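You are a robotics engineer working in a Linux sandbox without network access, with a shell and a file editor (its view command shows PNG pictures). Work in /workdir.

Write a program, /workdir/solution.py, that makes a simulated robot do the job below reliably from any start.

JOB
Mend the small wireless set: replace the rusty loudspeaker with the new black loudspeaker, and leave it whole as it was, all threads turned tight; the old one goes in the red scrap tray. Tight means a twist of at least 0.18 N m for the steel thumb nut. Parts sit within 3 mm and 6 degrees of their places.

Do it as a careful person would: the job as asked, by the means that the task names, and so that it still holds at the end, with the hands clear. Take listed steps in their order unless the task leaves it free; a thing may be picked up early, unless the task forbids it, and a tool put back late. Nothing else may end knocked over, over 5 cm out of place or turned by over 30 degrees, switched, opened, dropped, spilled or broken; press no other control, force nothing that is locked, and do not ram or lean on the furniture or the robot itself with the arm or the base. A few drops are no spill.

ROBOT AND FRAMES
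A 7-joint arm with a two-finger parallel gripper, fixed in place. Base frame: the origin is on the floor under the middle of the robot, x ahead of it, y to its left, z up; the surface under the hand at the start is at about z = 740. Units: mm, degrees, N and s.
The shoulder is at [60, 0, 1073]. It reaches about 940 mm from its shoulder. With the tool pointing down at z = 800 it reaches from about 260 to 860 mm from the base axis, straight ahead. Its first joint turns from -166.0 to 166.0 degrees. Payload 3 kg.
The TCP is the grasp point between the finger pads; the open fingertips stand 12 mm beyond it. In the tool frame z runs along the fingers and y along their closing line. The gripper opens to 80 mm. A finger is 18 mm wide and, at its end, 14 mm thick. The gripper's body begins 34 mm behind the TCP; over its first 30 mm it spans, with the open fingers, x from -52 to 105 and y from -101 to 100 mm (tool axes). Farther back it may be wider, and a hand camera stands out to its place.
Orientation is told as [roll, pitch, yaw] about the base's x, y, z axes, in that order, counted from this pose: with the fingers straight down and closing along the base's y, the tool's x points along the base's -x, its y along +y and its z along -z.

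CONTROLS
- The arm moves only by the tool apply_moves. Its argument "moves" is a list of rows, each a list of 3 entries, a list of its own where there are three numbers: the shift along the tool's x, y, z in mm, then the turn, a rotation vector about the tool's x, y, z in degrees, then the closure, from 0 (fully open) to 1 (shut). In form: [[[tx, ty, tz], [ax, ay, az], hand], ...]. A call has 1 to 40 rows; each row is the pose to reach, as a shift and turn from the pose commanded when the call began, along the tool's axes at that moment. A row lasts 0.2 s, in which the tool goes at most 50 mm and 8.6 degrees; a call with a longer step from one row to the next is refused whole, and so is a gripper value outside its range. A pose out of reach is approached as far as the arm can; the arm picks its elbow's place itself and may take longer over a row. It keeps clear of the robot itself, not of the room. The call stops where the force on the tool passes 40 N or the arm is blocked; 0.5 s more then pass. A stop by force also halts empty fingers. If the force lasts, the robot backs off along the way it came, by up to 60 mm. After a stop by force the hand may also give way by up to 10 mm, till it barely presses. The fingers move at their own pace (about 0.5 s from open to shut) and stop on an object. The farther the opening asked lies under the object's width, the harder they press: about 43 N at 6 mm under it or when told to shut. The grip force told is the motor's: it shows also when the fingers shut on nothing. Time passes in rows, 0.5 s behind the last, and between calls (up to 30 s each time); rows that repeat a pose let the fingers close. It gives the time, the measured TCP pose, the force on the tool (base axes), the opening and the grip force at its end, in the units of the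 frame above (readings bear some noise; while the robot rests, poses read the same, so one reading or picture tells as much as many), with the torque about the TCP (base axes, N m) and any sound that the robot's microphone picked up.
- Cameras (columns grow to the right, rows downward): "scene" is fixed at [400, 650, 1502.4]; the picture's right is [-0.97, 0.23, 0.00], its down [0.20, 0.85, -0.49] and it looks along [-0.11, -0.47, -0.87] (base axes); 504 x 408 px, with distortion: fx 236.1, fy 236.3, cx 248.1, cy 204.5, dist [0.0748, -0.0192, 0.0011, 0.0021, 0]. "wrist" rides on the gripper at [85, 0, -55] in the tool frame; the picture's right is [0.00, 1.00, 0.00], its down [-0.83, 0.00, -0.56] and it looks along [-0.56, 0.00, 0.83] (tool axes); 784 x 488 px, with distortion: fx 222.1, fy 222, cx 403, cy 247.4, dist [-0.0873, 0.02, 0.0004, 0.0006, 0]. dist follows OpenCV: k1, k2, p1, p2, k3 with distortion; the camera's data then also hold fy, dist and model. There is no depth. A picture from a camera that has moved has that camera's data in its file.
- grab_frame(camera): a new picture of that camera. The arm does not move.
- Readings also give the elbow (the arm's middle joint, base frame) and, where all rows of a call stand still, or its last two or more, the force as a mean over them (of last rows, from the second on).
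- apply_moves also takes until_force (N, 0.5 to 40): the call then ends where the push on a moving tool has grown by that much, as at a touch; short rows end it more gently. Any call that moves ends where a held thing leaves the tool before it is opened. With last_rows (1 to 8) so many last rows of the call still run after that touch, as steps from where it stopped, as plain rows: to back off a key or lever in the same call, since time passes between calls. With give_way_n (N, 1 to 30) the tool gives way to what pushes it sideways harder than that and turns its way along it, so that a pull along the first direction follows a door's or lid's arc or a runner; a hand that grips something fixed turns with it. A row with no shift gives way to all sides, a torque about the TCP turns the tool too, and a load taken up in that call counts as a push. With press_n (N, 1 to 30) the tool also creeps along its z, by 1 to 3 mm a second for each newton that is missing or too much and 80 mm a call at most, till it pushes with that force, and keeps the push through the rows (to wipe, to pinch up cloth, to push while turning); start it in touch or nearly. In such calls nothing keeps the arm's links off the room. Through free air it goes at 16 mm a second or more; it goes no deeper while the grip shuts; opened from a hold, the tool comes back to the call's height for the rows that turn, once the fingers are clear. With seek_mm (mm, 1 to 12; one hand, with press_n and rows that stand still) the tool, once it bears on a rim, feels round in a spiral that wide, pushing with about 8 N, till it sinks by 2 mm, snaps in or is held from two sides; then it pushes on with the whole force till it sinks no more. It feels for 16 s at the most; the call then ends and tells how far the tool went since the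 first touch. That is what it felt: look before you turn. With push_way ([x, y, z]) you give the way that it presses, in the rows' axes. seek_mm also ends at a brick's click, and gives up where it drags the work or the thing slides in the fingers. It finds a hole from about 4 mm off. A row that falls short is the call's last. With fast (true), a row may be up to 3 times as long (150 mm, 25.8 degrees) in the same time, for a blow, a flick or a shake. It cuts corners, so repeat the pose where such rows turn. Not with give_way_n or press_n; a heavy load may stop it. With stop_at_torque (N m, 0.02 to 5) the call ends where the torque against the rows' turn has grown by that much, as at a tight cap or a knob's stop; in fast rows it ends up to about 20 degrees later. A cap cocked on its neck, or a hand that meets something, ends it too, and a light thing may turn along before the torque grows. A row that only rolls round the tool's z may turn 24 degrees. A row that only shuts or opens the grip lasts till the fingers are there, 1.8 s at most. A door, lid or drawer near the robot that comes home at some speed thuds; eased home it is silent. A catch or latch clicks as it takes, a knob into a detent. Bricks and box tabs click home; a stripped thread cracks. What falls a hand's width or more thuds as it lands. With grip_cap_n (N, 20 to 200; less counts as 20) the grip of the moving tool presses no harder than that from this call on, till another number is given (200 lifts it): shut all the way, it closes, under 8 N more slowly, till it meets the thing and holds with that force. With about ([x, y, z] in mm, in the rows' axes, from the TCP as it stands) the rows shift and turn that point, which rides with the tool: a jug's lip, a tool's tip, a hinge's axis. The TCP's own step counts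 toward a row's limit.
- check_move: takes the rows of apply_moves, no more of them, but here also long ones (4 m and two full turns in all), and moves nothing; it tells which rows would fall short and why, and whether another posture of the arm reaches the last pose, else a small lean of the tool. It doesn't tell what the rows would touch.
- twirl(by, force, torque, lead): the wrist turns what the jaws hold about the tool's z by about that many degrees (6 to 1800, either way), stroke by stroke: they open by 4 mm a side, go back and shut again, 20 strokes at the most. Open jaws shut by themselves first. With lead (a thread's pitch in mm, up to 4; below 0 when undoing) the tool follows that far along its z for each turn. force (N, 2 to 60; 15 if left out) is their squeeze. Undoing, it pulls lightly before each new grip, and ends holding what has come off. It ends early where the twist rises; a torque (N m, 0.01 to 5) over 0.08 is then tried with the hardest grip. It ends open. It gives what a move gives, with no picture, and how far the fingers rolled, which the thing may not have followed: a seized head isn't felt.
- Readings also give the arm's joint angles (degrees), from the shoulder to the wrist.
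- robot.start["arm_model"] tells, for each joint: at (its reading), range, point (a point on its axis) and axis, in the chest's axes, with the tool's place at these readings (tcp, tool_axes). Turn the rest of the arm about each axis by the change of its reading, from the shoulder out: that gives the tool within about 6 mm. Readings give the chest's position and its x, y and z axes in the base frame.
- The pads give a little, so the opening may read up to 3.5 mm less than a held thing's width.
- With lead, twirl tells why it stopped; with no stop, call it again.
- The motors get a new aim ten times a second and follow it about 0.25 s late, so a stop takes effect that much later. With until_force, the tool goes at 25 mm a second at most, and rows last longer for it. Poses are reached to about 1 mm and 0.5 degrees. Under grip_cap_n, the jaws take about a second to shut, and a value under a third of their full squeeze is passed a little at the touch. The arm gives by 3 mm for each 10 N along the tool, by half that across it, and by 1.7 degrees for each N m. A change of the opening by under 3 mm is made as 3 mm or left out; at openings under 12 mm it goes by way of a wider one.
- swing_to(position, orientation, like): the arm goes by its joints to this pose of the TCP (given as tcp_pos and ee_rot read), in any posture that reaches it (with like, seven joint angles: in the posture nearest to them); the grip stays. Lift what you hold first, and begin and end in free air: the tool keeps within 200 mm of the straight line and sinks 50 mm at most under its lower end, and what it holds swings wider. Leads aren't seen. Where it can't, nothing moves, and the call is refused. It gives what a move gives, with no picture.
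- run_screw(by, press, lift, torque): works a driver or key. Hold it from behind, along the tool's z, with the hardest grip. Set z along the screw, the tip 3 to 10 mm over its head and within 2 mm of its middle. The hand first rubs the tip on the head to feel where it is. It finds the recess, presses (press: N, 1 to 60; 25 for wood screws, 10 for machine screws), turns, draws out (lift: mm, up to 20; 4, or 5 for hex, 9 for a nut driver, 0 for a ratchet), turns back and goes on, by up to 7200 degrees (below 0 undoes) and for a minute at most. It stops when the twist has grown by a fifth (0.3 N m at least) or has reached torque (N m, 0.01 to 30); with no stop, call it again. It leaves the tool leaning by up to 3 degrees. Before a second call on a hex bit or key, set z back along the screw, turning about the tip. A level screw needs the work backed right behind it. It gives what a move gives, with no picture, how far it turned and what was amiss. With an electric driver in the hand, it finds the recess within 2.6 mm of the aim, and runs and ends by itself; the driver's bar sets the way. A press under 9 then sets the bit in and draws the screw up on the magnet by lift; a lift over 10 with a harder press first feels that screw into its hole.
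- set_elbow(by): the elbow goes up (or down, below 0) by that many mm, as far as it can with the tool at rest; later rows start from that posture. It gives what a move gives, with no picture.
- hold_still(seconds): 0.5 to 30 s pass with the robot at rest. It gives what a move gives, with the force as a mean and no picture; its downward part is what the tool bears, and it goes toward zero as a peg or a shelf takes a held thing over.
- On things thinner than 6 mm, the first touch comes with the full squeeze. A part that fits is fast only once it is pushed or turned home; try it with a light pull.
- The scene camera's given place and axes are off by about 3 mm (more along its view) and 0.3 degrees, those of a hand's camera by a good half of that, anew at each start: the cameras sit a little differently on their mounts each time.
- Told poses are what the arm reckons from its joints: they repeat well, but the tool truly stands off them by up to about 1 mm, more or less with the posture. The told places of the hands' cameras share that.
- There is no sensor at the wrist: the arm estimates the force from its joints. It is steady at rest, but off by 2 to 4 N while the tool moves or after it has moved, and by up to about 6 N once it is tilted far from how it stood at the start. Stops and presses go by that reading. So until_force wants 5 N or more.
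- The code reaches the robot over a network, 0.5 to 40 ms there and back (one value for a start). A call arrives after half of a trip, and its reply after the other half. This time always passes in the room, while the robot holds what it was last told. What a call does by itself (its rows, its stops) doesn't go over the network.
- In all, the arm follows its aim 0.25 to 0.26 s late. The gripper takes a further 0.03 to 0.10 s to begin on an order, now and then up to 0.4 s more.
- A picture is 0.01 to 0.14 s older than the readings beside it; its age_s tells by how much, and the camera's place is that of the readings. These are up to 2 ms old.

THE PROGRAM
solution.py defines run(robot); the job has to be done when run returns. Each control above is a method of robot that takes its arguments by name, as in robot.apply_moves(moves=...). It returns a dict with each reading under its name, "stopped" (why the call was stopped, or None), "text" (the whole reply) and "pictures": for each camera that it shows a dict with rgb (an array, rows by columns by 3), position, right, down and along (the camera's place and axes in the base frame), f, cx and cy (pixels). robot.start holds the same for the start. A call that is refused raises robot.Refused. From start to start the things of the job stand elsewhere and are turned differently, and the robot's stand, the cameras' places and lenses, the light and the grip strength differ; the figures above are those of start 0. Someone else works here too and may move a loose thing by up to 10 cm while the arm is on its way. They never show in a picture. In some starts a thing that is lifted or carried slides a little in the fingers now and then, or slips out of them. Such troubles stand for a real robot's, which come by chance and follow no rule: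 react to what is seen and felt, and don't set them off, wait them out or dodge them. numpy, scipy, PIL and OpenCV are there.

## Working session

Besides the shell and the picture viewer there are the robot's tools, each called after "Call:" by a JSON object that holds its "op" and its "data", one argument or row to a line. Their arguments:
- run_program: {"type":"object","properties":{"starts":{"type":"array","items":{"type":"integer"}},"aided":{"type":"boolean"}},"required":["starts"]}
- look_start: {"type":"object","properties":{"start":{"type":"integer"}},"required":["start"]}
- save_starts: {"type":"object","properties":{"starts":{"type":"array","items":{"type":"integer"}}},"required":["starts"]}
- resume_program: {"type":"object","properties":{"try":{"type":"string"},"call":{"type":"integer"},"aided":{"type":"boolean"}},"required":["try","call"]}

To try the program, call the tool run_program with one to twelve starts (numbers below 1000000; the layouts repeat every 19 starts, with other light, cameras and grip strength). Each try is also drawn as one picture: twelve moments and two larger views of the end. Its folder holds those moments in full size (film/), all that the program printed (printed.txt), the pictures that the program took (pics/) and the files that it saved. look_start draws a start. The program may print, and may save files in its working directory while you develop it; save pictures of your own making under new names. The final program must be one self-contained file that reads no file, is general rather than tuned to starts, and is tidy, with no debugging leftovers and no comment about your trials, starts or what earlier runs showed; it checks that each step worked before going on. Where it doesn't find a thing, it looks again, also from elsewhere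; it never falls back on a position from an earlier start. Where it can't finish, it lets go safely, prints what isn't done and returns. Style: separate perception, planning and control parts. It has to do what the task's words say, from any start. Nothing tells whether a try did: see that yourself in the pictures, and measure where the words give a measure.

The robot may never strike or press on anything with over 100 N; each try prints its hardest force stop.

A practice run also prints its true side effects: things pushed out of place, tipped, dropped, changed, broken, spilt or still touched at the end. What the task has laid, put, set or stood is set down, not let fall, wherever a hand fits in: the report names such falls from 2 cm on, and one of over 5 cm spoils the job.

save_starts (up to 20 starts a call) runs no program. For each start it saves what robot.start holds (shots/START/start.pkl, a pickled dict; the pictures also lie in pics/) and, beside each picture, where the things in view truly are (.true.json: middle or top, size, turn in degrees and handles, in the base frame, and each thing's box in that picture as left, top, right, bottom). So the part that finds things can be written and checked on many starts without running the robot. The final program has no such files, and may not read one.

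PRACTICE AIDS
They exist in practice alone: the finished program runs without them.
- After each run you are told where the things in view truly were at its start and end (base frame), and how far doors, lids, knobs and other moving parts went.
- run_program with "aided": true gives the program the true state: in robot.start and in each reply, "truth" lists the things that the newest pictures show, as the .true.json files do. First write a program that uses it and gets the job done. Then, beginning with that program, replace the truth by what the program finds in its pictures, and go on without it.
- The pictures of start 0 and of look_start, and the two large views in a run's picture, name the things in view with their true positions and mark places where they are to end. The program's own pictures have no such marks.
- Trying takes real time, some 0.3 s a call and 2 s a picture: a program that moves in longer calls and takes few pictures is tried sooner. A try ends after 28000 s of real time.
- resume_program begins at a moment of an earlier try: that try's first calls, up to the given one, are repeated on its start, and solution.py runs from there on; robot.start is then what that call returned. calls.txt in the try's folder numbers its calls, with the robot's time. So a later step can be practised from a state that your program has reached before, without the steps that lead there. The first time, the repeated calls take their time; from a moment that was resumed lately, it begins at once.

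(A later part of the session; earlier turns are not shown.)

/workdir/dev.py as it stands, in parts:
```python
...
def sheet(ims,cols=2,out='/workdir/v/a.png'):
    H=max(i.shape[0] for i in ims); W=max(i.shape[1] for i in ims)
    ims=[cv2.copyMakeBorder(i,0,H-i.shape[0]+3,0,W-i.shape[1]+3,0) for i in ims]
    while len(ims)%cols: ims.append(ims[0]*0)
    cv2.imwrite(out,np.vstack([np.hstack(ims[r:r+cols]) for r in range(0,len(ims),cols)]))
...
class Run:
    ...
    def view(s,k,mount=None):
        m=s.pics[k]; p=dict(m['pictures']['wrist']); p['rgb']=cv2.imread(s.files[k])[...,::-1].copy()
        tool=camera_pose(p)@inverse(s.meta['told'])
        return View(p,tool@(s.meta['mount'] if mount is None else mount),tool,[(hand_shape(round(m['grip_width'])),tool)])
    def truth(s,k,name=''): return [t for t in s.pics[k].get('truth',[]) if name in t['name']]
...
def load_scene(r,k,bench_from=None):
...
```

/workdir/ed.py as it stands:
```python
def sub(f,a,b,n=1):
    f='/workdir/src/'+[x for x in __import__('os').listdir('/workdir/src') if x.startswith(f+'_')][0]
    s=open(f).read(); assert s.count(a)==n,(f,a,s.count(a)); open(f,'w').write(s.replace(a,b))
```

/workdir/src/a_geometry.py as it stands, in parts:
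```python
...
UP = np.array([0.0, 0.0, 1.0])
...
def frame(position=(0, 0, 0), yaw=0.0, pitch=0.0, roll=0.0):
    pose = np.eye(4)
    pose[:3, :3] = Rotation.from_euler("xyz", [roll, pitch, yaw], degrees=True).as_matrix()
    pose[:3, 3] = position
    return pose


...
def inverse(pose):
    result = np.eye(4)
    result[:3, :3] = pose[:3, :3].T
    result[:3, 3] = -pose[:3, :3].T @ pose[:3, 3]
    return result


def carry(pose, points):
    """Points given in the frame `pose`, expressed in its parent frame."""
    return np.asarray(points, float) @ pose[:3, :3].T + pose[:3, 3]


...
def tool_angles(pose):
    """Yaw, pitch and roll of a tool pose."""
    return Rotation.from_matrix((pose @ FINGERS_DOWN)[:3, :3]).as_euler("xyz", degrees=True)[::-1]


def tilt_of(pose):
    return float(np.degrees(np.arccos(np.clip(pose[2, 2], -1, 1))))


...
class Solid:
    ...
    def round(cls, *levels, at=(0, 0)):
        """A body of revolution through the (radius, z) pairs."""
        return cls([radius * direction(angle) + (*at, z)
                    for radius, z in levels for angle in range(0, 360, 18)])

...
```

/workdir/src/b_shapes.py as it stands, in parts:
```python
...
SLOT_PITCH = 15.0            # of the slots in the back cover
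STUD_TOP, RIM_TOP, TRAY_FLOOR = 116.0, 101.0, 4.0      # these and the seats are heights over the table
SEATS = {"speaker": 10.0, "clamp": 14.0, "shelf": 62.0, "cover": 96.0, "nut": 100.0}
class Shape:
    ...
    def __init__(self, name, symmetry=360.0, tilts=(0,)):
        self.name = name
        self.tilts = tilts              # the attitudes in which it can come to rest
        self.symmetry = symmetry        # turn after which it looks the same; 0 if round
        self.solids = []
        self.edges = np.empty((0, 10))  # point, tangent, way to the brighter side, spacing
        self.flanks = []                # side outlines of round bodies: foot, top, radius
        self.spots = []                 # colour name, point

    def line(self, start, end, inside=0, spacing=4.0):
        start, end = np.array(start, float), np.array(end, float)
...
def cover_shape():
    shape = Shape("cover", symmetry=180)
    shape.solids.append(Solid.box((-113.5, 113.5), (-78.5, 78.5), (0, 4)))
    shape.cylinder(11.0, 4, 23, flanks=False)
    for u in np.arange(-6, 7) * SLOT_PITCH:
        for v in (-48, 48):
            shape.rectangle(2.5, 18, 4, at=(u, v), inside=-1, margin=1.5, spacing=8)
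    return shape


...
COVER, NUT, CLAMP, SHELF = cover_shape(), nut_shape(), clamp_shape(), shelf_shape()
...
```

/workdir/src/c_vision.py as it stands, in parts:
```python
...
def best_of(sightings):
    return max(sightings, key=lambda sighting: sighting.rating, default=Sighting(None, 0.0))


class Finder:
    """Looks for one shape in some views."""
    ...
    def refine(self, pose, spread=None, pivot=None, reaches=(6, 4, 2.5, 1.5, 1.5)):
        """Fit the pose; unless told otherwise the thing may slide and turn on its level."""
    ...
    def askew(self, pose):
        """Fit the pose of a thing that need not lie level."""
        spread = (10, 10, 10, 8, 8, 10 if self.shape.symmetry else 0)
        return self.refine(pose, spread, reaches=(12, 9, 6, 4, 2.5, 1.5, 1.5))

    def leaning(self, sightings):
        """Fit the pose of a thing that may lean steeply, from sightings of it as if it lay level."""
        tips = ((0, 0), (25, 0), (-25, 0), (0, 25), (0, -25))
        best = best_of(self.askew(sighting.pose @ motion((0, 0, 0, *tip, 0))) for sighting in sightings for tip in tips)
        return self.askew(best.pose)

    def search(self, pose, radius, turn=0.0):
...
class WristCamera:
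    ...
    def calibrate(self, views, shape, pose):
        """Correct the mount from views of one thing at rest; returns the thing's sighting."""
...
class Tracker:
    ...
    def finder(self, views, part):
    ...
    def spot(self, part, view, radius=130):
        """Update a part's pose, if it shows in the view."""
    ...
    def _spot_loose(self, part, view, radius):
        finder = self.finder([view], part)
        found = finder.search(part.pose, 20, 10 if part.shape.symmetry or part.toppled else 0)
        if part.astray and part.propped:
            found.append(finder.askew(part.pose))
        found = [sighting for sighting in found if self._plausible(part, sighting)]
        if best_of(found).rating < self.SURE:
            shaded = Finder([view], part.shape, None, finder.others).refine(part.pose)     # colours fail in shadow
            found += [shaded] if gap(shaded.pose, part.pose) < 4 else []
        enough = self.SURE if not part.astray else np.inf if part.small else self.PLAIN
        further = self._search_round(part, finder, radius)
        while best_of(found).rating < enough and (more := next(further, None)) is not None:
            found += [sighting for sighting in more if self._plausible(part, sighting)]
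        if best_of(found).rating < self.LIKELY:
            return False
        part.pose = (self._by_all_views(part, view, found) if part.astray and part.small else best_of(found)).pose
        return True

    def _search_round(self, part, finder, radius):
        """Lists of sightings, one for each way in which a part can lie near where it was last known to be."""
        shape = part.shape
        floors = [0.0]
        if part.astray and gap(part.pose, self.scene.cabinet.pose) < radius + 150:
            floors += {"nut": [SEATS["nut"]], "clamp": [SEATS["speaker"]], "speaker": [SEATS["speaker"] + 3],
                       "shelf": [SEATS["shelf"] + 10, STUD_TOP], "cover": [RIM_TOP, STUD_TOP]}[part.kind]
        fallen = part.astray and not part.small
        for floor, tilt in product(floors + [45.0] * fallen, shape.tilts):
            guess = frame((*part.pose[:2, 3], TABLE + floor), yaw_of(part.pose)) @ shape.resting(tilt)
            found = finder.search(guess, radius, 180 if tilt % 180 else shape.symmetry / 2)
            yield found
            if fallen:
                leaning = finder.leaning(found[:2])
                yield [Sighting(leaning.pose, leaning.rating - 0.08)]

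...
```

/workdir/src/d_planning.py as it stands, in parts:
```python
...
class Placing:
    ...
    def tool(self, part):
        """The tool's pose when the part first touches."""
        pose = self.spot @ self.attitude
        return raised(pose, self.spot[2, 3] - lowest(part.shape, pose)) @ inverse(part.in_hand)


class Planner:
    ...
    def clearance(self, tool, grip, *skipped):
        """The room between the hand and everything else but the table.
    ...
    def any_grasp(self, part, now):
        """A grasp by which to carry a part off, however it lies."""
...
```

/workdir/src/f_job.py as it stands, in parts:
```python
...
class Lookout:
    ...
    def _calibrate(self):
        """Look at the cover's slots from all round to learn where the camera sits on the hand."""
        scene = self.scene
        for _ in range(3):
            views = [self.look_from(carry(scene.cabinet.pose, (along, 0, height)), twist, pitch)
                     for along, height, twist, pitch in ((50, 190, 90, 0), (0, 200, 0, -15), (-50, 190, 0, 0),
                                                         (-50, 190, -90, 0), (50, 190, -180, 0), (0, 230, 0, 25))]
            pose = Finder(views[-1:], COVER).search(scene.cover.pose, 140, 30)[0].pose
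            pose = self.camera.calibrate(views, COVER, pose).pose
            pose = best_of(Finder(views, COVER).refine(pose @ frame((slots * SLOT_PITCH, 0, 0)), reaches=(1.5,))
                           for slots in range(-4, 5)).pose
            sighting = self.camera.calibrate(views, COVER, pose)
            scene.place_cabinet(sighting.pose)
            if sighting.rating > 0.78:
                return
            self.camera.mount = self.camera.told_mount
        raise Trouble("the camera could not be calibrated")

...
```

Call:
{"op": "run_program", "data": {
  "starts": [57,59,61,62,63,64,66,67,68,69],
  "aided": true
}}

```text
start 57: the program ran to its end; ended at 1029 s after 765 calls; force stops 1, the hardest at 40 N; side effects: none; picture: runs/041_start57/film.png
truly, at the start (base frame, mm): midget radio cabinet middle [706.0, 221.0, 798.0], turned -103.0 degrees; new black loudspeaker middle [451.0, 429.0, 764.0], turned -24.0 degrees; midget back cover middle [713.0, 219.0, 848.0], turned -103.0 degrees; steel thumb nut middle [729.0, 289.0, 848.0], turned -103.0 degrees; steel thumb nut middle [698.0, 149.0, 848.0], turned -103.0 degrees; red scrap tray top [576.0, 593.0, 744.0], turned 135.0 degrees; red scrap tray middle [576.0, 593.0, 754.0], turned -45.0 degrees; folded blue t-shirt middle [343.0, 779.0, 769.0], turned -44.0 degrees
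truly, at the end (base frame, mm): midget radio cabinet middle [705.0, 223.0, 798.0], turned -104.0 degrees; midget back cover middle [713.0, 222.0, 848.0], turned -104.0 degrees; steel thumb nut middle [729.0, 291.0, 848.0], turned 16.0 degrees; steel thumb nut middle [695.0, 151.0, 848.0], turned -19.0 degrees; rusty loudspeaker middle [570.0, 589.0, 768.0], turned 63.0 degrees; red scrap tray top [576.0, 593.0, 744.0], turned 135.0 degrees; radio leaflet middle [941.0, 381.0, 873.0], turned -43.0 degrees; silver valve screen middle [985.0, -45.0, 771.0], turned -45.0 degrees; silver valve screen middle [1039.0, 9.0, 771.0], turned -45.0 degrees; red scrap tray middle [576.0, 593.0, 754.0], turned -45.0 degrees
[170 t259 p36] !CHAOS back cover [ -1.   0. 131.] w 0.0
[171 t261 p36] !TROUBLE the part has left the fingers [713.6, 220.2, 871.3]
[285 t439 p67] !reach again new loudspeaker [451. 430. 740.]
[389 t566 p85] !probes clamp 5
The set is mended.
[764 t1029 p142] !END cpu 64

start 59: the program ran to its end; ended at 975 s after 731 calls; force stops 0; side effects: none; picture: runs/041_start59/film.png
truly, at the start (base frame, mm): midget radio cabinet middle [648.0, 245.0, 798.0], turned -81.0 degrees; new black loudspeaker middle [414.0, 383.0, 764.0], turned -72.0 degrees; midget back cover middle [655.0, 246.0, 848.0], turned -81.0 degrees; steel thumb nut middle [645.0, 318.0, 848.0], turned -81.0 degrees; steel thumb nut middle [666.0, 175.0, 848.0], turned -81.0 degrees; red scrap tray top [540.0, 557.0, 744.0], turned 135.0 degrees; red scrap tray middle [540.0, 557.0, 754.0], turned -45.0 degrees; folded blue t-shirt middle [308.0, 744.0, 769.0], turned -44.0 degrees
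truly, at the end (base frame, mm): midget radio cabinet middle [647.0, 250.0, 798.0], turned -81.0 degrees; midget back cover middle [655.0, 251.0, 848.0], turned -81.0 degrees; steel thumb nut middle [643.0, 322.0, 848.0], turned -45.0 degrees; steel thumb nut middle [666.0, 180.0, 848.0], turned -65.0 degrees; rusty loudspeaker middle [541.0, 560.0, 768.0], turned -41.0 degrees; red scrap tray top [540.0, 557.0, 744.0], turned 135.0 degrees; radio leaflet middle [931.0, 403.0, 873.0], turned -50.0 degrees; red scrap tray middle [540.0, 557.0, 754.0], turned -45.0 degrees
[171 t257 p36] !CHAOS back cover [  0.   1. 134.] w 0.0
[172 t260 p36] !TROUBLE the part has left the fingers [656.8, 247.7, 874.1]
[287 t434 p67] !reach again new loudspeaker [414. 384. 740.]
[298 t445 p70] !CHAOS new loudspeaker [-170. -219.  155.] w 0.0
The set is mended.
[727 t975 p142] !END cpu 69

start 61: the program ran to its end; ended at 979 s after 690 calls; force stops 0; side effects: none; picture: runs/041_start61/film.png
truly, at the start (base frame, mm): midget radio cabinet middle [679.0, 211.0, 798.0], turned -30.0 degrees; new black loudspeaker middle [447.0, 363.0, 764.0], turned 21.0 degrees; midget back cover middle [683.0, 217.0, 848.0], turned -30.0 degrees; steel thumb nut middle [620.0, 253.0, 848.0], turned -30.0 degrees; steel thumb nut middle [745.0, 181.0, 848.0], turned -30.0 degrees; red scrap tray top [540.0, 557.0, 744.0], turned 135.0 degrees; red scrap tray middle [540.0, 557.0, 754.0], turned -45.0 degrees; folded blue t-shirt middle [308.0, 744.0, 769.0], turned -44.0 degrees
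truly, at the end (base frame, mm): midget radio cabinet middle [673.0, 207.0, 798.0], turned -30.0 degrees; midget back cover middle [677.0, 213.0, 848.0], turned -30.0 degrees; steel thumb nut middle [614.0, 249.0, 848.0], turned 35.0 degrees; steel thumb nut middle [739.0, 178.0, 848.0], turned 73.0 degrees; rusty loudspeaker middle [541.0, 558.0, 768.0], turned -10.0 degrees; red scrap tray top [540.0, 557.0, 744.0], turned 135.0 degrees; radio leaflet middle [916.0, 443.0, 873.0], turned -50.0 degrees; red scrap tray middle [540.0, 557.0, 754.0], turned -45.0 degrees; silver valve screen middle [950.0, -80.0, 771.0], turned -45.0 degrees; silver valve screen middle [1003.0, -26.0, 771.0], turned -45.0 degrees
[193 t296 p42] !CHAOS shelf [ -0.  -1. 147.] w 0.0
[194 t300 p42] !TROUBLE the part has left the fingers [677.8, 214.0, 886.9]
[286 t449 p67] !reach again new loudspeaker [446. 362. 740.]
[298 t463 p70] !TROUBLE the part has left the fingers [446.1, 362.0, 923.3]
The set is mended.
[688 t979 p145] !END cpu 69

start 62: the program ran to its end; ended at 1432 s after 696 calls; force stops 0; side effects: mr worn was dropped, not set down; rusty loudspeaker was let fall 8 cm into its place; picture: runs/041_start62/film.png
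truly, at the start (base frame, mm): midget radio cabinet middle [761.0, 230.0, 798.0], turned -69.0 degrees; new black loudspeaker middle [520.0, 330.0, 764.0], turned 130.0 degrees; midget back cover middle [768.0, 233.0, 848.0], turned -69.0 degrees; steel thumb nut middle [742.0, 300.0, 848.0], turned -69.0 degrees; steel thumb nut middle [794.0, 166.0, 848.0], turned -69.0 degrees; red scrap tray top [605.0, 527.0, 744.0], turned -119.0 degrees; red scrap tray middle [605.0, 527.0, 754.0], turned 61.0 degrees
truly, at the end (base frame, mm): midget radio cabinet middle [759.0, 229.0, 798.0], turned -69.0 degrees; new black loudspeaker middle [660.0, 284.0, 865.0], turned -138.0 degrees; white speaker clamp middle [541.0, 189.0, 764.0], turned -123.0 degrees; plywood shelf middle [369.0, 410.0, 757.0], turned -135.0 degrees; blue battery pack middle [339.0, 440.0, 756.0], turned -135.0 degrees; red wireless module middle [400.0, 379.0, 755.0], turned -136.0 degrees; midget back cover middle [189.0, 541.0, 751.0], turned -46.0 degrees; steel thumb nut middle [570.0, 90.0, 747.0], turned 73.0 degrees; steel thumb nut middle [709.0, -49.0, 747.0], turned 79.0 degrees; rusty loudspeaker middle [605.0, 525.0, 768.0], turned -48.0 degrees; red scrap tray top [605.0, 527.0, 744.0], turned -119.0 degrees; red scrap tray middle [605.0, 527.0, 754.0], turned 61.0 degrees; radio leaflet middle [1007.0, 482.0, 873.0], turned -37.0 degrees
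[262 t418 p61] !CHAOS old loudspeaker [-333.  -45.  130.] w 0.0
[263 t421 p61] !TROUBLE the part has left the fingers [605.5, 525.9, 870.0]
[275 t435 p64] !reach again new loudspeaker [521. 328. 740.]
[286 t448 p67] !CHAOS new loudspeaker [-65. -54. 216.] w 0.0
Stopped: the new loudspeaker could not be gripped.  Not done: fit the new loudspeaker; put back the clamps, the shelf and the back cover; turn the thumb nuts tight; check the result.
[694 t1432 p230] !END cpu 541

start 63: the program ran to its end; ended at 954 s after 666 calls; force stops 0; side effects: mr worn was dropped, not set down; rusty loudspeaker was let fall 6 cm into its place; picture: runs/041_start63/film.png
truly, at the start (base frame, mm): midget radio cabinet middle [767.0, 210.0, 798.0], turned -68.0 degrees; new black loudspeaker middle [491.0, 286.0, 764.0], turned -113.0 degrees; midget back cover middle [773.0, 213.0, 848.0], turned -68.0 degrees; steel thumb nut middle [746.0, 280.0, 848.0], turned -68.0 degrees; steel thumb nut middle [800.0, 146.0, 848.0], turned -68.0 degrees; red scrap tray top [540.0, 557.0, 744.0], turned 135.0 degrees
truly, at the end (base frame, mm): midget radio cabinet middle [762.0, 212.0, 798.0], turned -67.0 degrees; midget back cover middle [769.0, 216.0, 848.0], turned -68.0 degrees; steel thumb nut middle [741.0, 282.0, 848.0], turned 63.0 degrees; steel thumb nut middle [796.0, 149.0, 848.0], turned 78.0 degrees; rusty loudspeaker middle [538.0, 557.0, 768.0], turned -24.0 degrees; red scrap tray top [540.0, 557.0, 744.0], turned 135.0 degrees; radio leaflet middle [932.0, 458.0, 873.0], turned -45.0 degrees; silver valve screen middle [1003.0, -26.0, 771.0], turned -45.0 degrees; silver valve screen middle [950.0, -80.0, 771.0], turned -45.0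 degrees
[258 t404 p59] !TROUBLE the part has left the fingers [770.5, 214.2, 831.5]
[278 t437 p65] !CHAOS old loudspeaker [-407.  -84.  111.] w 0.0
[279 t441 p65] !TROUBLE the part has left the fingers [538.5, 559.3, 851.4]
[291 t457 p68] !reach again new loudspeaker [490. 287. 740.]
The set is mended.
[664 t954 p140] !END cpu 67

start 64: the program ran to its end; ended at 1050 s after 743 calls; force stops 0; side effects: rusty loudspeaker was let fall 4 cm into its place; picture: runs/041_start64/film.png
truly, at the start (base frame, mm): midget radio cabinet middle [771.0, 291.0, 798.0], turned -62.0 degrees; new black loudspeaker middle [405.0, 506.0, 764.0], turned -86.0 degrees; midget back cover middle [777.0, 295.0, 848.0], turned -62.0 degrees; steel thumb nut middle [743.0, 358.0, 848.0], turned -62.0 degrees; steel thumb nut middle [811.0, 231.0, 848.0], turned -62.0 degrees; red scrap tray top [576.0, 663.0, 744.0], turned 135.0 degrees
truly, at the end (base frame, mm): midget radio cabinet middle [774.0, 294.0, 798.0], turned -62.0 degrees; midget back cover middle [781.0, 298.0, 848.0], turned -61.0 degrees; steel thumb nut middle [746.0, 360.0, 848.0], turned 102.0 degrees; steel thumb nut middle [814.0, 234.0, 848.0], turned 123.0 degrees; rusty loudspeaker middle [578.0, 667.0, 768.0], turned -7.0 degrees; red scrap tray top [576.0, 663.0, 744.0], turned 135.0 degrees; radio leaflet middle [923.0, 542.0, 873.0], turned -38.0 degrees; silver valve screen middle [985.0, 26.0, 771.0], turned -45.0 degrees; silver valve screen middle [1039.0, 80.0, 771.0], turned -45.0 degrees
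[198 t312 p44] !CHAOS shelf [-188. -261.   24.] w 9.5
[261 t425 p61] !CHAOS old loudspeaker [-417.  -13.   84.] w 0.0
[262 t431 p61] !TROUBLE the part has left the fingers [570.7, 657.6, 823.8]
[274 t451 p64] !reach again new loudspeaker [405. 507. 740.]
The set is mended.
[739 t1050 p141] !END cpu 66

start 66: the program ran to its end; ended at 473 s after 212 calls; force stops 1, the hardest at 40 N; side effects: none; picture: runs/041_start66/film.png
truly, at the start (base frame, mm): midget radio cabinet middle [725.0, 257.0, 798.0], turned -47.0 degrees; new black loudspeaker middle [308.0, 403.0, 764.0], turned -165.0 degrees; midget back cover middle [730.0, 262.0, 848.0], turned -47.0 degrees; steel thumb nut middle [682.0, 315.0, 848.0], turned -47.0 degrees; steel thumb nut middle [779.0, 210.0, 848.0], turned -47.0 degrees; red scrap tray top [505.0, 593.0, 744.0], turned 135.0 degrees
truly, at the end (base frame, mm): midget radio cabinet middle [727.0, 258.0, 798.0], turned -47.0 degrees; new black loudspeaker middle [308.0, 403.0, 764.0], turned -165.0 degrees; white speaker clamp middle [782.0, 209.0, 778.0], turned -29.0 degrees; plywood shelf middle [714.0, 261.0, 837.0], turned -39.0 degrees; blue battery pack middle [683.0, 236.0, 819.0], turned -39.0 degrees; red wireless module middle [820.0, 217.0, 764.0], turned -121.0 degrees; midget back cover middle [641.0, -51.0, 751.0], turned -45.0 degrees; steel thumb nut middle [550.0, 120.0, 747.0], turned 67.0 degrees; steel thumb nut middle [469.0, 161.0, 747.0], turned 115.0 degrees; rusty loudspeaker middle [732.0, 263.0, 774.0], turned -47.0 degrees; red scrap tray top [505.0, 593.0, 744.0], turned 135.0 degrees; radio leaflet middle [890.0, 446.0, 873.0], turned -53.0 degrees; silver valve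 screen middle [968.0, 9.0, 771.0], turned -45.0 degrees; silver valve screen middle [914.0, -45.0, 771.0], turned -45.0 degrees; red scrap tray middle [505.0, 593.0, 754.0], turned -45.0 degrees
[174 t274 p37] !TROUBLE the part has left the fingers [641.6, -50.6, 804.1]
[194 t304 p42] !CHAOS shelf [-95. -40. 170.] w 0.0
[195 t307 p42] !TROUBLE the part has left the fingers [640.5, 305.2, 910.3]
[203 t346 p44] !TROUBLE the hand cannot get at the shelf [641.5, 305.9, 949.7]
Stopped: the hand cannot get at the shelf.  Not done: take out the shelf and the clamps; lay the old loudspeaker in the scrap tray; fit the new loudspeaker; put back the clamps, the shelf and the back cover; turn the thumb nuts tight; check the result.
[211 t473 p48] !END cpu 219

start 67: the program ran to its end; ended at 963 s after 675 calls; force stops 0; side effects: none; picture: runs/041_start67/film.png
truly, at the start (base frame, mm): midget radio cabinet middle [624.0, 229.0, 798.0], turned -109.0 degrees; new black loudspeaker middle [338.0, 476.0, 764.0], turned -5.0 degrees; midget back cover middle [631.0, 227.0, 848.0], turned -109.0 degrees; steel thumb nut middle [654.0, 295.0, 848.0], turned -109.0 degrees; steel thumb nut middle [607.0, 159.0, 848.0], turned -109.0 degrees; red scrap tray top [470.0, 628.0, 744.0], turned 135.0 degrees
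truly, at the end (base frame, mm): midget radio cabinet middle [627.0, 227.0, 798.0], turned -110.0 degrees; midget back cover middle [635.0, 225.0, 848.0], turned -110.0 degrees; steel thumb nut middle [658.0, 292.0, 848.0], turned -10.0 degrees; steel thumb nut middle [609.0, 157.0, 848.0], turned 175.0 degrees; rusty loudspeaker middle [470.0, 629.0, 768.0], turned -78.0 degrees; red scrap tray top [469.0, 628.0, 744.0], turned 135.0 degrees; radio leaflet middle [829.0, 454.0, 873.0], turned -42.0 degrees; silver valve screen middle [879.0, -9.0, 771.0], turned -45.0 degrees; silver valve screen middle [933.0, 45.0, 771.0], turned -45.0 degrees
[202 t314 p44] !CHAOS shelf [-267.  -82.  154.] w 0.0
[203 t318 p44] !TROUBLE the part has left the fingers [620.2, -51.1, 894.0]
[265 t420 p61] !CHAOS old loudspeaker [325. 286.  59.] w 51.0
[267 t428 p61] !lower False [469.4  629.86 744.  ] tilt 0 dz 60.0
The set is mended.
[672 t963 p136] !END cpu 64

start 68: the program ran to its end; ended at 933 s after 640 calls; force stops 0; side effects: none; picture: runs/041_start68/film.png
truly, at the start (base frame, mm): midget radio cabinet middle [711.0, 159.0, 798.0], turned -3.0 degrees; new black loudspeaker middle [521.0, 340.0, 764.0], turned 77.0 degrees; midget back cover middle [712.0, 166.0, 848.0], turned -3.0 degrees; steel thumb nut middle [640.0, 170.0, 848.0], turned -3.0 degrees; steel thumb nut middle [784.0, 162.0, 848.0], turned -3.0 degrees; red scrap tray top [611.0, 557.0, 744.0], turned 135.0 degrees
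truly, at the end (base frame, mm): midget radio cabinet middle [710.0, 149.0, 798.0], turned -3.0 degrees; midget back cover middle [710.0, 157.0, 848.0], turned -3.0 degrees; steel thumb nut middle [638.0, 159.0, 848.0], turned 77.0 degrees; steel thumb nut middle [782.0, 152.0, 848.0], turned 125.0 degrees; rusty loudspeaker middle [609.0, 555.0, 768.0], turned 121.0 degrees; red scrap tray top [611.0, 557.0, 744.0], turned 135.0 degrees; radio leaflet middle [980.0, 438.0, 873.0], turned -51.0 degrees; silver valve screen middle [1020.0, -80.0, 771.0], turned -45.0 degrees; silver valve screen middle [1074.0, -26.0, 771.0], turned -45.0 degrees
[175 t277 p38] !slid back cover 0.96/1 [-0.36 -0.94 18.43] d [-0.  -0.6  0.6 -0.2 -0.   3. ] w 20.8 err[ 0.3 -1.3  0.2] dyaw0.5 ti
[222 t344 p50] !slid clamp 0.82/12 [-16.38  -1.08  54.1 ] d [-0.1  0.1 -4.8  0.4 -0.1  0. ] w 13.8 err[-0.6 -1.4  1. ] dyaw0.0 til
[273 t429 p65] !reach again new loudspeaker [521. 339. 740.]
[287 t447 p69] !CHAOS new loudspeaker [-2. -1. 81.] w 0.0
The set is mended.
[638 t933 p134] !END cpu 65

start 69: the program ran to its end; ended at 770 s after 524 calls; force stops 1, the hardest at 40 N; side effects: none; picture: runs/041_start69/film.png
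truly, at the start (base frame, mm): midget radio cabinet middle [540.0, 187.0, 798.0], turned -45.0 degrees; new black loudspeaker middle [700.0, 360.0, 764.0], turned -17.0 degrees; midget back cover middle [545.0, 192.0, 848.0], turned -45.0 degrees; steel thumb nut middle [494.0, 243.0, 848.0], turned -45.0 degrees; steel thumb nut middle [596.0, 142.0, 848.0], turned -45.0 degrees; red scrap tray top [576.0, 593.0, 744.0], turned 135.0 degrees
truly, at the end (base frame, mm): midget radio cabinet middle [537.0, 185.0, 798.0], turned -45.0 degrees; new black loudspeaker middle [700.0, 360.0, 764.0], turned -17.0 degrees; plywood shelf middle [542.0, 190.0, 819.0], turned -45.0 degrees; blue battery pack middle [512.0, 160.0, 815.0], turned -45.0 degrees; red wireless module middle [572.0, 220.0, 820.0], turned -45.0 degrees; midget back cover middle [427.0, 391.0, 803.0], turned -45.0 degrees; steel thumb nut middle [700.0, -59.0, 747.0], turned 128.0 degrees; red scrap tray top [576.0, 593.0, 744.0], turned 135.0 degrees; red scrap tray middle [576.0, 593.0, 754.0], turned -45.0 degrees; folded blue t-shirt middle [343.0, 779.0, 769.0], turned -44.0 degrees; folded blue t-shirt middle [346.0, 786.0, 749.0], turned -46.0 degrees
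[173 t266 p37] !CHAOS back cover [-336.   49.  166.] w 0.0
[174 t271 p37] !TROUBLE the part has left the fingers [332.2, 460.5, 906.2]
[193 t314 p42] !shut missed 0.0
[203 t334 p44] !shut missed 0.0
Stopped: the back cover could not be gripped.  Not done: take off the thumb nuts and the back cover; take out the shelf and the clamps; lay the old loudspeaker in the scrap tray; fit the new loudspeaker; put back the clamps, the shelf and the back cover; turn the thumb nuts tight; check the result.
[523 t770 p124] !END cpu 175
```

```bash
cd /workdir; sed -n '/CHAOS new/,$p' runs/041_start62/steps.log | grep -v " cab \| seat " | cut -c1-140 | head -24; echo; sed -n '/CHAOS back/,$p' runs/041_start69/steps.log | grep -v " cab \| seat " | cut -c1-140 | head -40; grep -i "force" runs/041_start{57,66,69}/calls.log | grep -v until_force | cut -c1-260
```

```text
[286 t448 p67] !CHAOS new loudspeaker [-65. -54. 216.] w 0.0
[287 t454 p67] !TROUBLE the part has left the fingers [693.1, 271.8, 955.5]
[287 t454 p67] REGROUP new loudspeaker
[288 t455 p67] SEARCH new loudspeaker
[291 t459 p68]  loose new loudspeaker True 0.66/54 [668.19 294.65 792.61] err[  8.5  12.3 -48.5] dyaw20.4 tilt4.0/0
[291 t459 p68] FIT new loudspeaker
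[291 t459 p68] TAKE new loudspeaker
[294 t466 p69]  loose new loudspeaker True 0.60/55 [620.02 349.29 740.  ] err[ -40.    65.3 -101. ] dyaw20.4 tilt0.0/0
[294 t466 p69] !reach again new loudspeaker [620. 349. 740.]
[297 t472 p70]  loose new loudspeaker False 0.52/54 [620.02 349.29 740.  ] err[ -40.    65.3 -101. ] dyaw20.4 tilt0.0/0
[297 t472 p70] SEARCH new loudspeaker
[301 t480 p71]  loose new loudspeaker False 0.45/54 [620.02 349.29 740.  ] err[ -40.    65.3 -101. ] dyaw20.4 tilt0.0/0
[303 t488 p72]  loose new loudspeaker False 0.51/54 [620.02 349.29 740.  ] err[ -40.    65.3 -101. ] dyaw20.4 tilt0.0/0
[305 t494 p73]  loose new loudspeaker True 0.55/54 [662.87 282.76 785.  ] err[  2.9  -1.2 -56. ] dyaw20.4 tilt0.0/0
[305 t494 p73] !reach again new loudspeaker [663. 283. 785.]
[308 t500 p74]  loose new loudspeaker False 0.47/55 [662.87 282.76 785.  ] err[  2.9  -1.2 -56. ] dyaw20.4 tilt0.0/0
[308 t500 p74] SEARCH new loudspeaker
[311 t506 p75]  loose new loudspeaker False 0.54/55 [662.87 282.76 785.  ] err[  2.9  -1.2 -56. ] dyaw20.4 tilt0.0/0
[313 t514 p76]  loose new loudspeaker False 0.45/55 [662.87 282.76 785.  ] err[  2.9  -1.2 -56. ] dyaw20.4 tilt0.0/0
[315 t519 p77]  loose new loudspeaker True 0.61/55 [656.85 301.82 766.21] err[ -3.1  20.5 -74.9] dyaw20.3 tilt6.5/0
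[315 t519 p77] !reach again new loudspeaker [657. 302. 766.]
[318 t526 p78]  loose new loudspeaker False 0.64/55 [656.85 301.82 766.21] err[ -3.1  20.5 -74.9] dyaw20.3 tilt6.5/0
[318 t526 p78] SEARCH new loudspeaker
[321 t530 p79]  loose new loudspeaker False 0.54/55 [656.85 301.82 766.21] err[ -3.1  20.5 -74.9] dyaw20.3 tilt6.5/0

[173 t266 p37] !CHAOS back cover [-336.   49.  166.] w 0.0
[174 t271 p37] !TROUBLE the part has left the fingers [332.2, 460.5, 906.2]
[174 t271 p37] REGROUP back cover
[176 t274 p37] SEARCH back cover
[180 t277 p38]  loose back cover False 0.84/38 [332.35 460.79 740.  ] err[-96.7  77.8 -53.5] dyaw-3.9 tilt0.0/29
[182 t284 p39]  loose back cover False 0.90/38 [332.35 460.79 740.  ] err[-96.7  77.8 -53.5] dyaw-3.9 tilt0.0/29
[184 t290 p40]  loose back cover True 0.90/38 [471.97 344.03 823.8 ] err[ 39.  -35.1  28.9] dyaw0.0 tilt28.8/29
[184 t290 p40] PUT_ASIDE back cover
[184 t290 p40] TAKE back cover
[187 t297 p41]  loose back cover True 0.72/70 [471.36 343.82 824.03] err[ 38.4 -35.3  29.1] dyaw0.0 tilt28.5/29
[189 t304 p42]  loose back cover True 0.75/70 [471.37 344.08 824.09] err[ 38.4 -35.1  29.2] dyaw-0.1 tilt28.5/29
[193 t314 p42] !shut missed 0.0
[197 t318 p43]  loose back cover True 0.77/70 [471.37 343.75 824.09] err[ 38.4 -35.4  29.2] dyaw-0.1 tilt28.5/29
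[199 t324 p44]  loose back cover True 0.75/70 [471.34 344.21 824.09] err[ 38.4 -34.9  29.2] dyaw-0.1 tilt28.5/29
[203 t334 p44] !shut missed 0.0
[207 t338 p45]  loose back cover True 0.78/70 [471.53 343.78 822.91] err[ 38.6 -35.5  28.1] dyaw-0.2 tilt28.1/29
[209 t345 p46]  loose back cover True 0.76/70 [471.29 343.91 824.28] err[ 38.4 -35.2  29.4] dyaw-0.1 tilt28.6/29
[213 t355 p46] !shut missed 0.0
[217 t359 p47]  loose back cover True 0.78/70 [471.29 343.79 823.4 ] err[ 38.4 -35.4  28.5] dyaw-0.0 tilt28.4/29
[219 t365 p48]  loose back cover True 0.76/70 [471.14 343.91 824.21] err[ 38.2 -35.2  29.3] dyaw-0.1 tilt28.6/29
[223 t377 p48] !shut missed 0.0
[227 t380 p49]  loose back cover True 0.73/70 [471.33 343.88 823.6 ] err[ 38.4 -35.3  28.7] dyaw-0.1 tilt28.3/29
[229 t387 p50]  loose back cover True 0.76/70 [471.26 344.01 824.15] err[ 38.3 -35.1  29.2] dyaw-0.1 tilt28.6/29
[233 t397 p50] !shut missed 0.0
[237 t401 p51]  loose back cover True 0.78/70 [471.44 343.83 823.19] err[ 38.5 -35.4  28.3] dyaw-0.1 tilt28.2/29
[239 t408 p52]  loose back cover True 0.74/70 [471.27 344.07 824.37] err[ 38.3 -35.1  29.5] dyaw-0.1 tilt28.6/29
[243 t419 p52] !shut missed 0.0
[247 t422 p53]  loose back cover True 0.78/70 [471.42 343.75 823.57] err[ 38.5 -35.4  28.7] dyaw-0.1 tilt28.3/29
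[249 t429 p54]  loose back cover True 0.76/70 [471.31 344.06 824.4 ] err[ 38.4 -35.1  29.5] dyaw0.0 tilt28.7/29
[253 t440 p54] !shut missed 0.0
[257 t444 p55]  loose back cover True 0.72/70 [471.27 343.74 824.16] err[ 38.3 -35.4  29.3] dyaw-0.0 tilt28.6/29
[259 t450 p56]  loose back cover True 0.75/70 [471.26 343.89 824.36] err[ 38.3 -35.3  29.5] dyaw-0.1 tilt28.5/29
[263 t460 p56] !shut missed 0.0
[265 t463 p56] !TROUBLE the back cover could not be gripped [465.1, 350.1, 931.5]
[265 t463 p56] REGROUP back cover
[266 t464 p56] SEARCH back cover
[270 t467 p57]  loose back cover True 0.82/70 [451.69 361.47 809.44] err[ 18.8 -17.7  14.5] dyaw-0.1 tilt28.6/29
[270 t467 p57] PUT_ASIDE back cover
[270 t467 p57] TAKE back cover
[274 t476 p58]  loose back cover True 0.84/6 [451.76 361.43 809.67] err[ 18.8 -17.7  14.8] dyaw-0.1 tilt28.5/29
```

```bash
cd /workdir && ls runs/041_start69/film | tail -4; python3 -c "
import cv2,glob
from dev import *
ims=[]
for s in (62,66,69):
    im=cv2.imread(f'runs/041_start{s}/film.png'); print(im.shape)
    f=sorted(glob.glob(f'runs/041_start{s}/film/*'))
    print(f[-3:])
"
```

```text
08_414s.png
09_568s.png
10_664s.png
11_770s.png
(1000, 1280, 3)
['runs/041_start62/film/09_1018s.png', 'runs/041_start62/film/10_1194s.png', 'runs/041_start62/film/11_1432s.png']
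(1000, 1280, 3)
['runs/041_start66/film/09_281s.png', 'runs/041_start66/film/10_380s.png', 'runs/041_start66/film/11_473s.png']
(1000, 1280, 3)
['runs/041_start69/film/09_568s.png', 'runs/041_start69/film/10_664s.png', 'runs/041_start69/film/11_770s.png']
```

```bash
cd /workdir && python3 -c "
from dev import *
ims=[]
for s,ks in ((62,(68,69)),(69,(40,41)),(66,(43,44))):
    r=Run(41,s)
    for k in ks: ims.append(cv2.resize(cv2.imread(r.files[k]),None,fx=.85,fy=.85,interpolation=cv2.INTER_AREA))
sheet(ims,2)
"; grep -n "40\.\|push\|blocked" runs/041_start{57,66,69}/calls.log | grep -v "until_force" | grep -i "passed\|limit\|blocked\|stopped\| N" | cut -c1-280 | head
```

```text
runs/041_start57/calls.log:127:   #  loose thumb nut True 0.87/5 [490.93 303.27 740.  ] err[0.9 1.3 0.5] dyaw0.0 tilt0.0/0
runs/041_start57/calls.log:221:   #  loose thumb nut True 0.81/5 [479.57 212.02 740.  ] err[0.6 1.  0.5] dyaw0.0 tilt0.0/0
runs/041_start57/calls.log:422:   #  loose new loudspeaker True 0.95/5 [450.9  430.01 740.  ] err[-0.1  1.   0. ] dyaw24.0 tilt0.0/0
runs/041_start57/calls.log:423:   # !reach again new loudspeaker [451. 430. 740.]
runs/041_start57/calls.log:428:   #  loose new loudspeaker True 0.95/5 [451.17 430.14 740.  ] err[0.2 1.1 0. ] dyaw0.0 tilt0.0/0
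runs/041_start57/calls.log:431:   #  loose new loudspeaker True 0.83/5 [450.83 429.65 740.  ] err[-0.2  0.7  0. ] dyaw-0.5 tilt0.0/0
runs/041_start57/calls.log:697:   #  loose thumb nut True 0.86/5 [490.93 302.81 740.  ] err[0.9 0.8 0.5] dyaw0.0 tilt0.0/0
runs/041_start57/calls.log:700:   #  loose thumb nut True 0.90/5 [490.8  302.99 740.  ] err[0.8 1.  0.5] dyaw0.0 tilt0.0/0
runs/041_start57/calls.log:874:   #  loose thumb nut True 0.86/5 [479.8  212.01 740.  ] err[0.8 1.  0.5] dyaw0.0 tilt0.0/0
runs/041_start57/calls.log:877:   #  loose thumb nut True 0.89/5 [479.53 212.08 740.  ] err[0.5 1.1 0.5] dyaw0.0 tilt0.0/0
```

View /workdir/v/a.png

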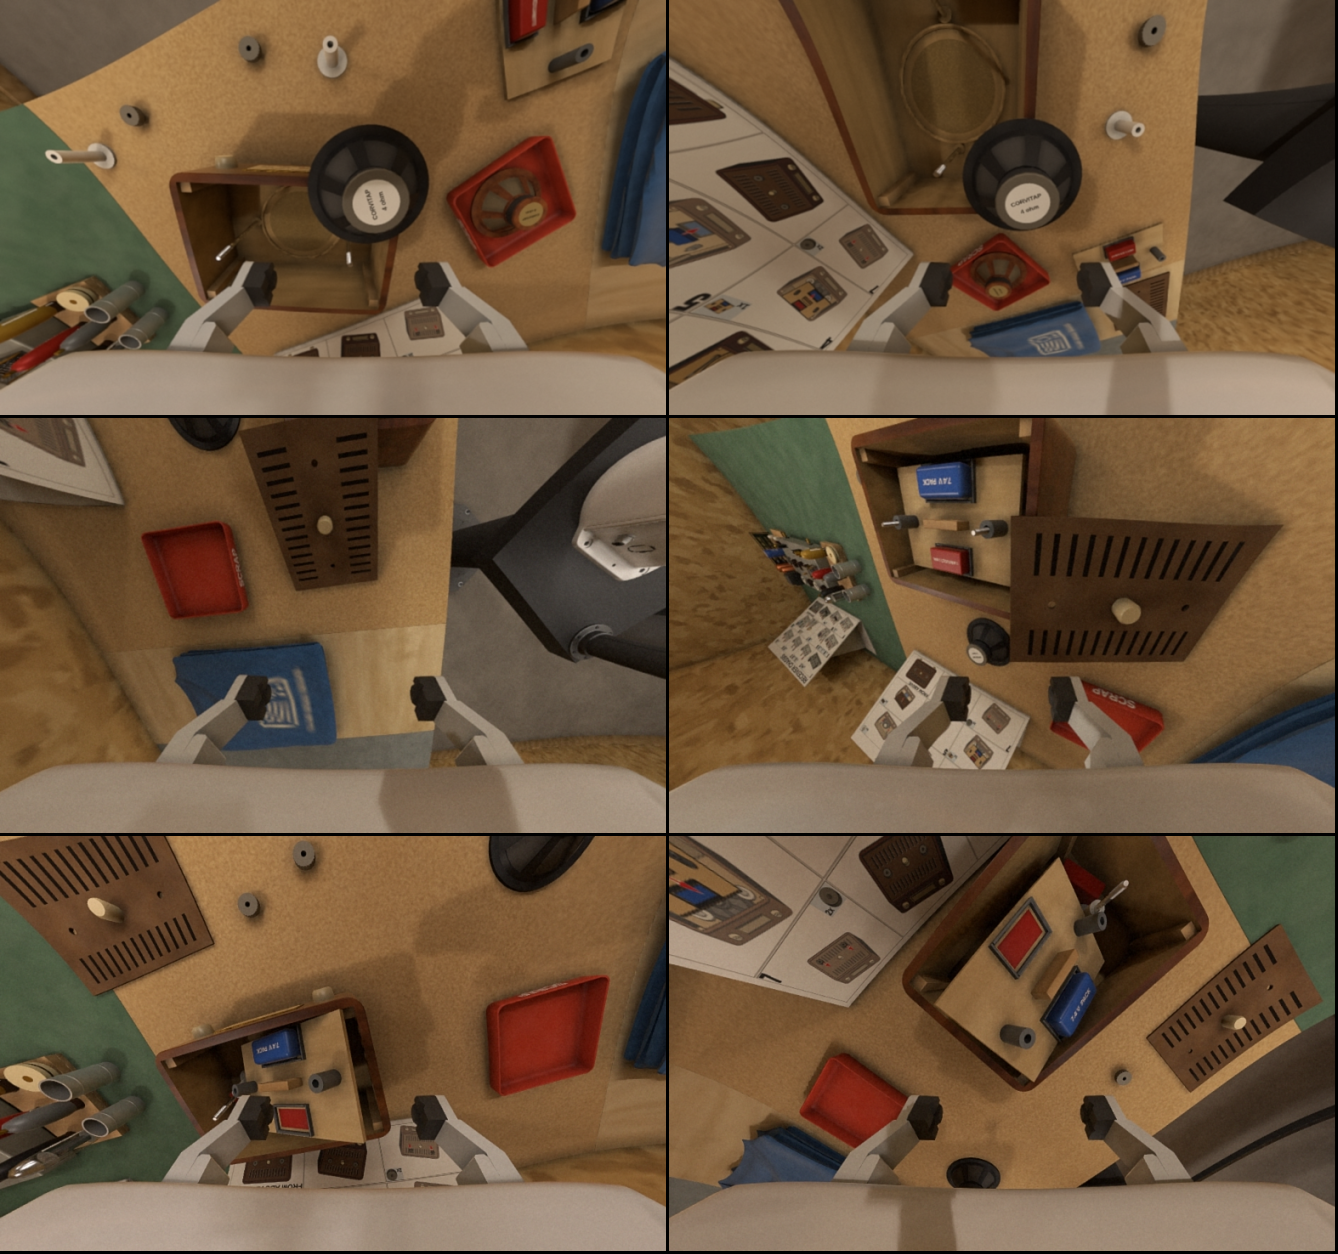

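```bash
cd /workdir && cat > e3.py <<'EOF'
from ed import sub
sub('b','''        self.spots = []                 # colour name, point
''','''        self.spots = []                 # colour name, point
        self.repeats = [0.0]            # shifts along x after which much of the outline still fits
''')
sub('b','''    for u in np.arange(-6, 7) * SLOT_PITCH:
''','''    shape.repeats = np.arange(-6, 7) * SLOT_PITCH
    for u in shape.repeats:
''')
sub('c','''    def leaning(self, sightings):''','''    def in_step(self, pose):
        """The best fit among the shifts by which the outline repeats."""
        return best_of(self.refine(pose @ frame((shift, 0, 0)), reaches=(1.5,)) for shift in self.shape.repeats)

    def leaning(self, sightings):''')
sub('c','''        return self.askew(best.pose)
''','''        return self.askew(self.in_step(best.pose).pose)
''')
sub('c','''            found.append(finder.askew(part.pose))
''','''            found.append(finder.in_step(finder.askew(part.pose).pose))
''')
sub('c','''"speaker": [SEATS["speaker"] + 3],
''','''"speaker": [SEATS["speaker"] + 3, RIM_TOP],
''')
sub('f','''            pose = best_of(Finder(views, COVER).refine(pose @ frame((slots * SLOT_PITCH, 0, 0)), reaches=(1.5,))
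                           for slots in range(-4, 5)).pose
            sighting = self.camera.calibrate(views, COVER, pose)
''','''            sighting = self.camera.calibrate(views, COVER, Finder(views, COVER).in_step(pose).pose)
''')
EOF
python3 e3.py; cat > q.py <<'EOF'
from dev import *
for st,ks,kind,nm,h in ((62,(68,69,70),'new','new',24),(69,(38,39,40,41,42),'back','cover',11),(66,(43,44),'shelf','shelf',17)):
  r=Run(41,st)
  sc,t,pl=load_scene(r,ks[0]); part=[p for p in sc.parts if p.name.startswith(kind)][0]
  for k in ks:
    v=r.view(k);  T=r.truth(k,nm); t0=time.time(); ok=t.spot(part,v,170)
    print(st,k,ok,np.round(carry(part.pose,UP*h)-T[0]['centre']) if T else '',round(tilt_of(part.pose)),T and T[0]['tilt'],round(time.time()-t0,1))
    g=pl.any_grasp(part,v.tool); print('   grasp',g and (g.tool[:3,3],tool_angles(g.tool),pl.clearance(g.tool,g.grip,part)))
for n,st in ((41,67),(41,61),(41,64),(39,40),(39,42)):
    r=Run(n,st); out=[]
    for k in range(len(r.pics)):
        S,B,M=(r.truth(k,x) for x in ('plywood shelf','battery','module'))
        if S and B and M:
            f=inverse(frame(S[0]['centre'],S[0]['yaw'])); o=(*carry(f,B[0]['centre']).round(),*carry(f,M[0]['centre']).round(),S[0]['tilt'])
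            if not out or np.abs(np.array(o)-out[-1][1]).max()>2.5: out.append((k,np.array(o)))
    print(n,st,out)
EOF
python3 q.py; grep -h "stopped\|force" runs/041_start57/calls.log | grep -v until_force | cut -c1-300 | head -5; grep -h "stopped\|force" runs/041_start{66,69}/calls.log | grep -v until_force | cut -c1-300 | head
```

```text
62 68 True [-0. -1.  0.] 0 0 2.2
   grasp (array([659.85, 282.51, 890.  ]), array([20.94,  0.  ,  0.  ]), np.float64(30.0))
62 69 True [ 0. -1. -0.] 0 0 0.4
   grasp (array([660.11, 282.5 , 889.5 ]), array([110.94,  -0.12,   0.01]), np.float64(27.17178977149638))
62 70 True [ 0. -1.  0.] 0 0 3.7
   grasp (array([660.26, 282.63, 890.  ]), array([140.94,   0.  ,   0.  ]), np.float64(30.0))
69 38 True [-1. -1. -1.] 29 29 3.1
   grasp (array([425.66, 384.82, 811.36]), array([ 47.22,   1.06, -28.74]), np.float64(30.0))
69 39 True [-0.  0.  1.] 29 29 0.8
   grasp (array([425.76, 385.95, 812.6 ]), array([ 47.41,   0.99, -28.64]), np.float64(30.0))
69 40 True [ 0. -0. -0.] 29 29 0.9
   grasp (array([426.35, 385.56, 811.57]), array([ 47.55,   0.84, -28.6 ]), np.float64(30.0))
69 41 True [-1. -0.  0.] 29 29 0.9
   grasp (array([425.64, 385.4 , 812.11]), array([ 47.49,   0.97, -28.5 ]), np.float64(30.0))
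69 42 True [-1.  0.  0.] 29 29 0.9
   grasp (array([425.72, 385.73, 812.16]), array([ 47.42,   0.95, -28.51]), np.float64(30.0))
66 43 False [-73.  45. -80.] 0 36 32.3
   grasp None
66 44 True [ 2. -0.  3.] 36 36 33.0
   grasp None
41 67 [(41, array([  1., -42.,  -3.,   0.,  43.,  -1.,   2.]))]
41 61 [(40, array([  1., -43.,  -3.,  -0.,  43.,  -1.,   2.]))]
41 64 [(40, array([ -0., -43.,  -3.,  -1.,  43.,  -1.,   2.]))]
39 40 [(40, array([ -1., -43.,  -3.,  -0.,  42.,  -1.,   2.])), (44, array([ -1., -42.,  -2.,  -1.,  43.,  -3.,  34.]))]
39 42 [(50, array([  0., -42.,  -3.,   1.,  43.,  -1.,   2.]))]
595 apply 12 {'stop_at_torque': 0.28, 'grip_cap_n': 22} t815.9 [695.0, 150.4, 861.8] [-0.1, -0.2, 57.3] F[0.3, 0.2, -0.2] T[-0.1, 0.09, -0.06] w24.8 J[12, 33, 1, 104, -1, 43, -44] stopped in row 8: the torque grew by the amount asked; the commanded pose is now the measu
604 apply 8 {'stop_at_torque': 0.28} t825.4 [695.2, 150.6, 862.3] [0.0, -0.2, 175.5] F[1.9, 1.3, 0.7] T[-0.05, 0.32, -0.15] w24.1 J[-8, 36, 23, 103, -19, 45, -151] stopped in row 2: the torque grew by the amount asked; the commanded pose is now the measu
607 apply 8 {'stop_at_torque': 0.28} t828.1 [695.4, 150.7, 862.1] [0.0, -0.1, 171.6] F[1.3, 0.6, 1.0] T[-0.09, 0.22, 0.11] w24.5 J[-7, 36, 22, 103, -18, 45, -147] stopped in row 3: the torque grew by the amount asked; the commanded pose is now the measu
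740 apply 12 {'stop_at_torque': 0.28, 'grip_cap_n': 22} t1004.2 [730.1, 290.8, 862.6] [0.0, 0.0, -177.9] F[3.7, 1.8, -0.4] T[-0.18, 0.37, 0.07] w24.8 J[7, 49, 22, 80, -20, 55, -148] stopped in row 3: the torque grew by the amount asked; the commanded pose is now the measu
749 apply 8 {'stop_at_torque': 0.28} t1013.3 [730.0, 291.1, 862.0] [0.1, 0.0, 179.6] F[1.9, 0.2, 0.7] T[-0.28, 0.33, -0.01] w24.1 J[7, 49, 23, 80, -21, 56, -146] stopped in row 5: the torque grew by the amount asked; the commanded pose is now the measu
174 apply 16 {} t274.1 [641.6, -50.6, 804.1] [0.0, 0.2, 40.9] F[-2.0, 0.0, 0.8] T[0.02, -0.22, 0.27] w0.0 J[-1, 31, -4, 119, 3, 30, -48] stopped in row 16: the held thing left the tool; the commanded pose is now the measured on
```

```bash
cd /workdir && for s in 57 66 69; do grep -n "stopped" runs/041_start$s/calls.log | grep -v "torque grew\|left the tool\|grew by\|had grown" | cut -c1-330 | head -4; done; grep -h -o "stopped in row [0-9]*: .\{30\}" runs/041_start*/calls.log | sed 's/row [0-9]*//' | sort | uniq -c
```

```text
122:92 apply 10 {'until_force': 5} t146.2 [491.8, 301.8, 755.3] [-0.1, -0.7, 163.0] F[0.5, -0.7, 1.5] T[0.14, 0.25, 0.08] w24.8 J[12, 34, 20, 128, -28, 22, -109] stopped in row 7: the force on the tool changed by as much as was asked; the commanded pos
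216:159 apply 10 {'until_force': 5} t245.9 [480.2, 211.0, 754.6] [0.0, -0.3, 173.7] F[0.9, -0.3, 0.8] T[0.07, 0.16, 0.05] w24.8 J[7, 28, 15, 139, -27, 15, -128] stopped in row 8: the force on the tool changed by as much as was asked; the commanded pos
271:191 apply 10 {'until_force': 5} t291.9 [132.2, 551.4, 759.2] [0.2, -0.2, 43.0] F[1.3, 0.5, 1.0] T[0.09, 0.24, 0.04] w21.2 J[64, 35, 16, 123, -23, 24, 55] stopped in row 8: the force on the tool changed by as much as was asked; the commanded pos
306:214 apply 10 {'until_force': 5} t323.5 [700.1, -58.6, 763.2] [0.3, 0.0, 133.6] F[1.3, 0.2, -0.9] T[0.14, 0.26, -0.04] w9.7 J[-10, 43, 5, 104, -7, 34, -135] stopped in row 8: the force on the tool changed by as much as was asked; the commanded pos
122:92 apply 10 {'until_force': 5} t149.4 [550.3, 119.7, 755.8] [-0.1, -0.1, 161.6] F[-1.3, 0.1, 1.0] T[0.07, -0.04, 0.17] w24.8 J[-6, 31, 16, 133, -26, 19, -130] stopped in row 7: the force on the tool changed by as much as was asked; the commanded pos
217:160 apply 10 {'until_force': 5} t252.5 [469.2, 161.6, 755.4] [0.2, -0.3, 166.4] F[-1.8, 0.0, 1.9] T[0.07, -0.12, 0.19] w24.5 J[0, 26, 16, 144, -32, 13, -121] stopped in row 7: the force on the tool passed its limit at 40 N (the readings are from af
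122:92 apply 10 {'until_force': 5} t146.1 [700.7, -60.0, 754.5] [-0.3, -0.2, 140.4] F[-2.4, -2.7, 2.9] T[0.21, -0.08, -0.08] w24.7 J[-6, 44, 1, 103, -1, 33, -146] stopped in row 8: the force on the tool changed by as much as was asked; the commanded pos
217:160 apply 10 {'until_force': 5} t249.5 [739.1, 20.3, 755.6] [0.1, -0.2, 153.2] F[-2.3, -1.5, 2.6] T[0.04, -0.03, -0.01] w24.4 J[-10, 50, 13, 93, -16, 39, -142] stopped in row 8: the force on the tool changed by as much as was asked; the commanded pos
409:278 apply 6 {'until_force': 9} t481.6 [440.7, 373.9, 840.3] [-28.2, 0.8, 47.5] F[0.6, -3.0, 0.7] T[0.15, 0.05, 0.02] w43.4 J[51, 22, 0, 126, -44, 43, 38] stopped in row 6: the force on the tool changed by as much as was asked; the commanded pos
421:285 apply 6 {'until_force': 9} t489.8 [440.0, 373.2, 840.4] [-28.7, 0.9, 47.1] F[1.8, -2.3, 1.5] T[0.39, 0.27, 0.05] w43.7 J[50, 22, 0, 126, -44, 44, 39] stopped in row 6: the force on the tool changed by as much as was asked; the commanded pos
    178 stopped in : the force on the tool changed 
      2 stopped in : the force on the tool passed i
      3 stopped in : the held thing left the tool; 
     53 stopped in : the torque grew by the amount 
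```

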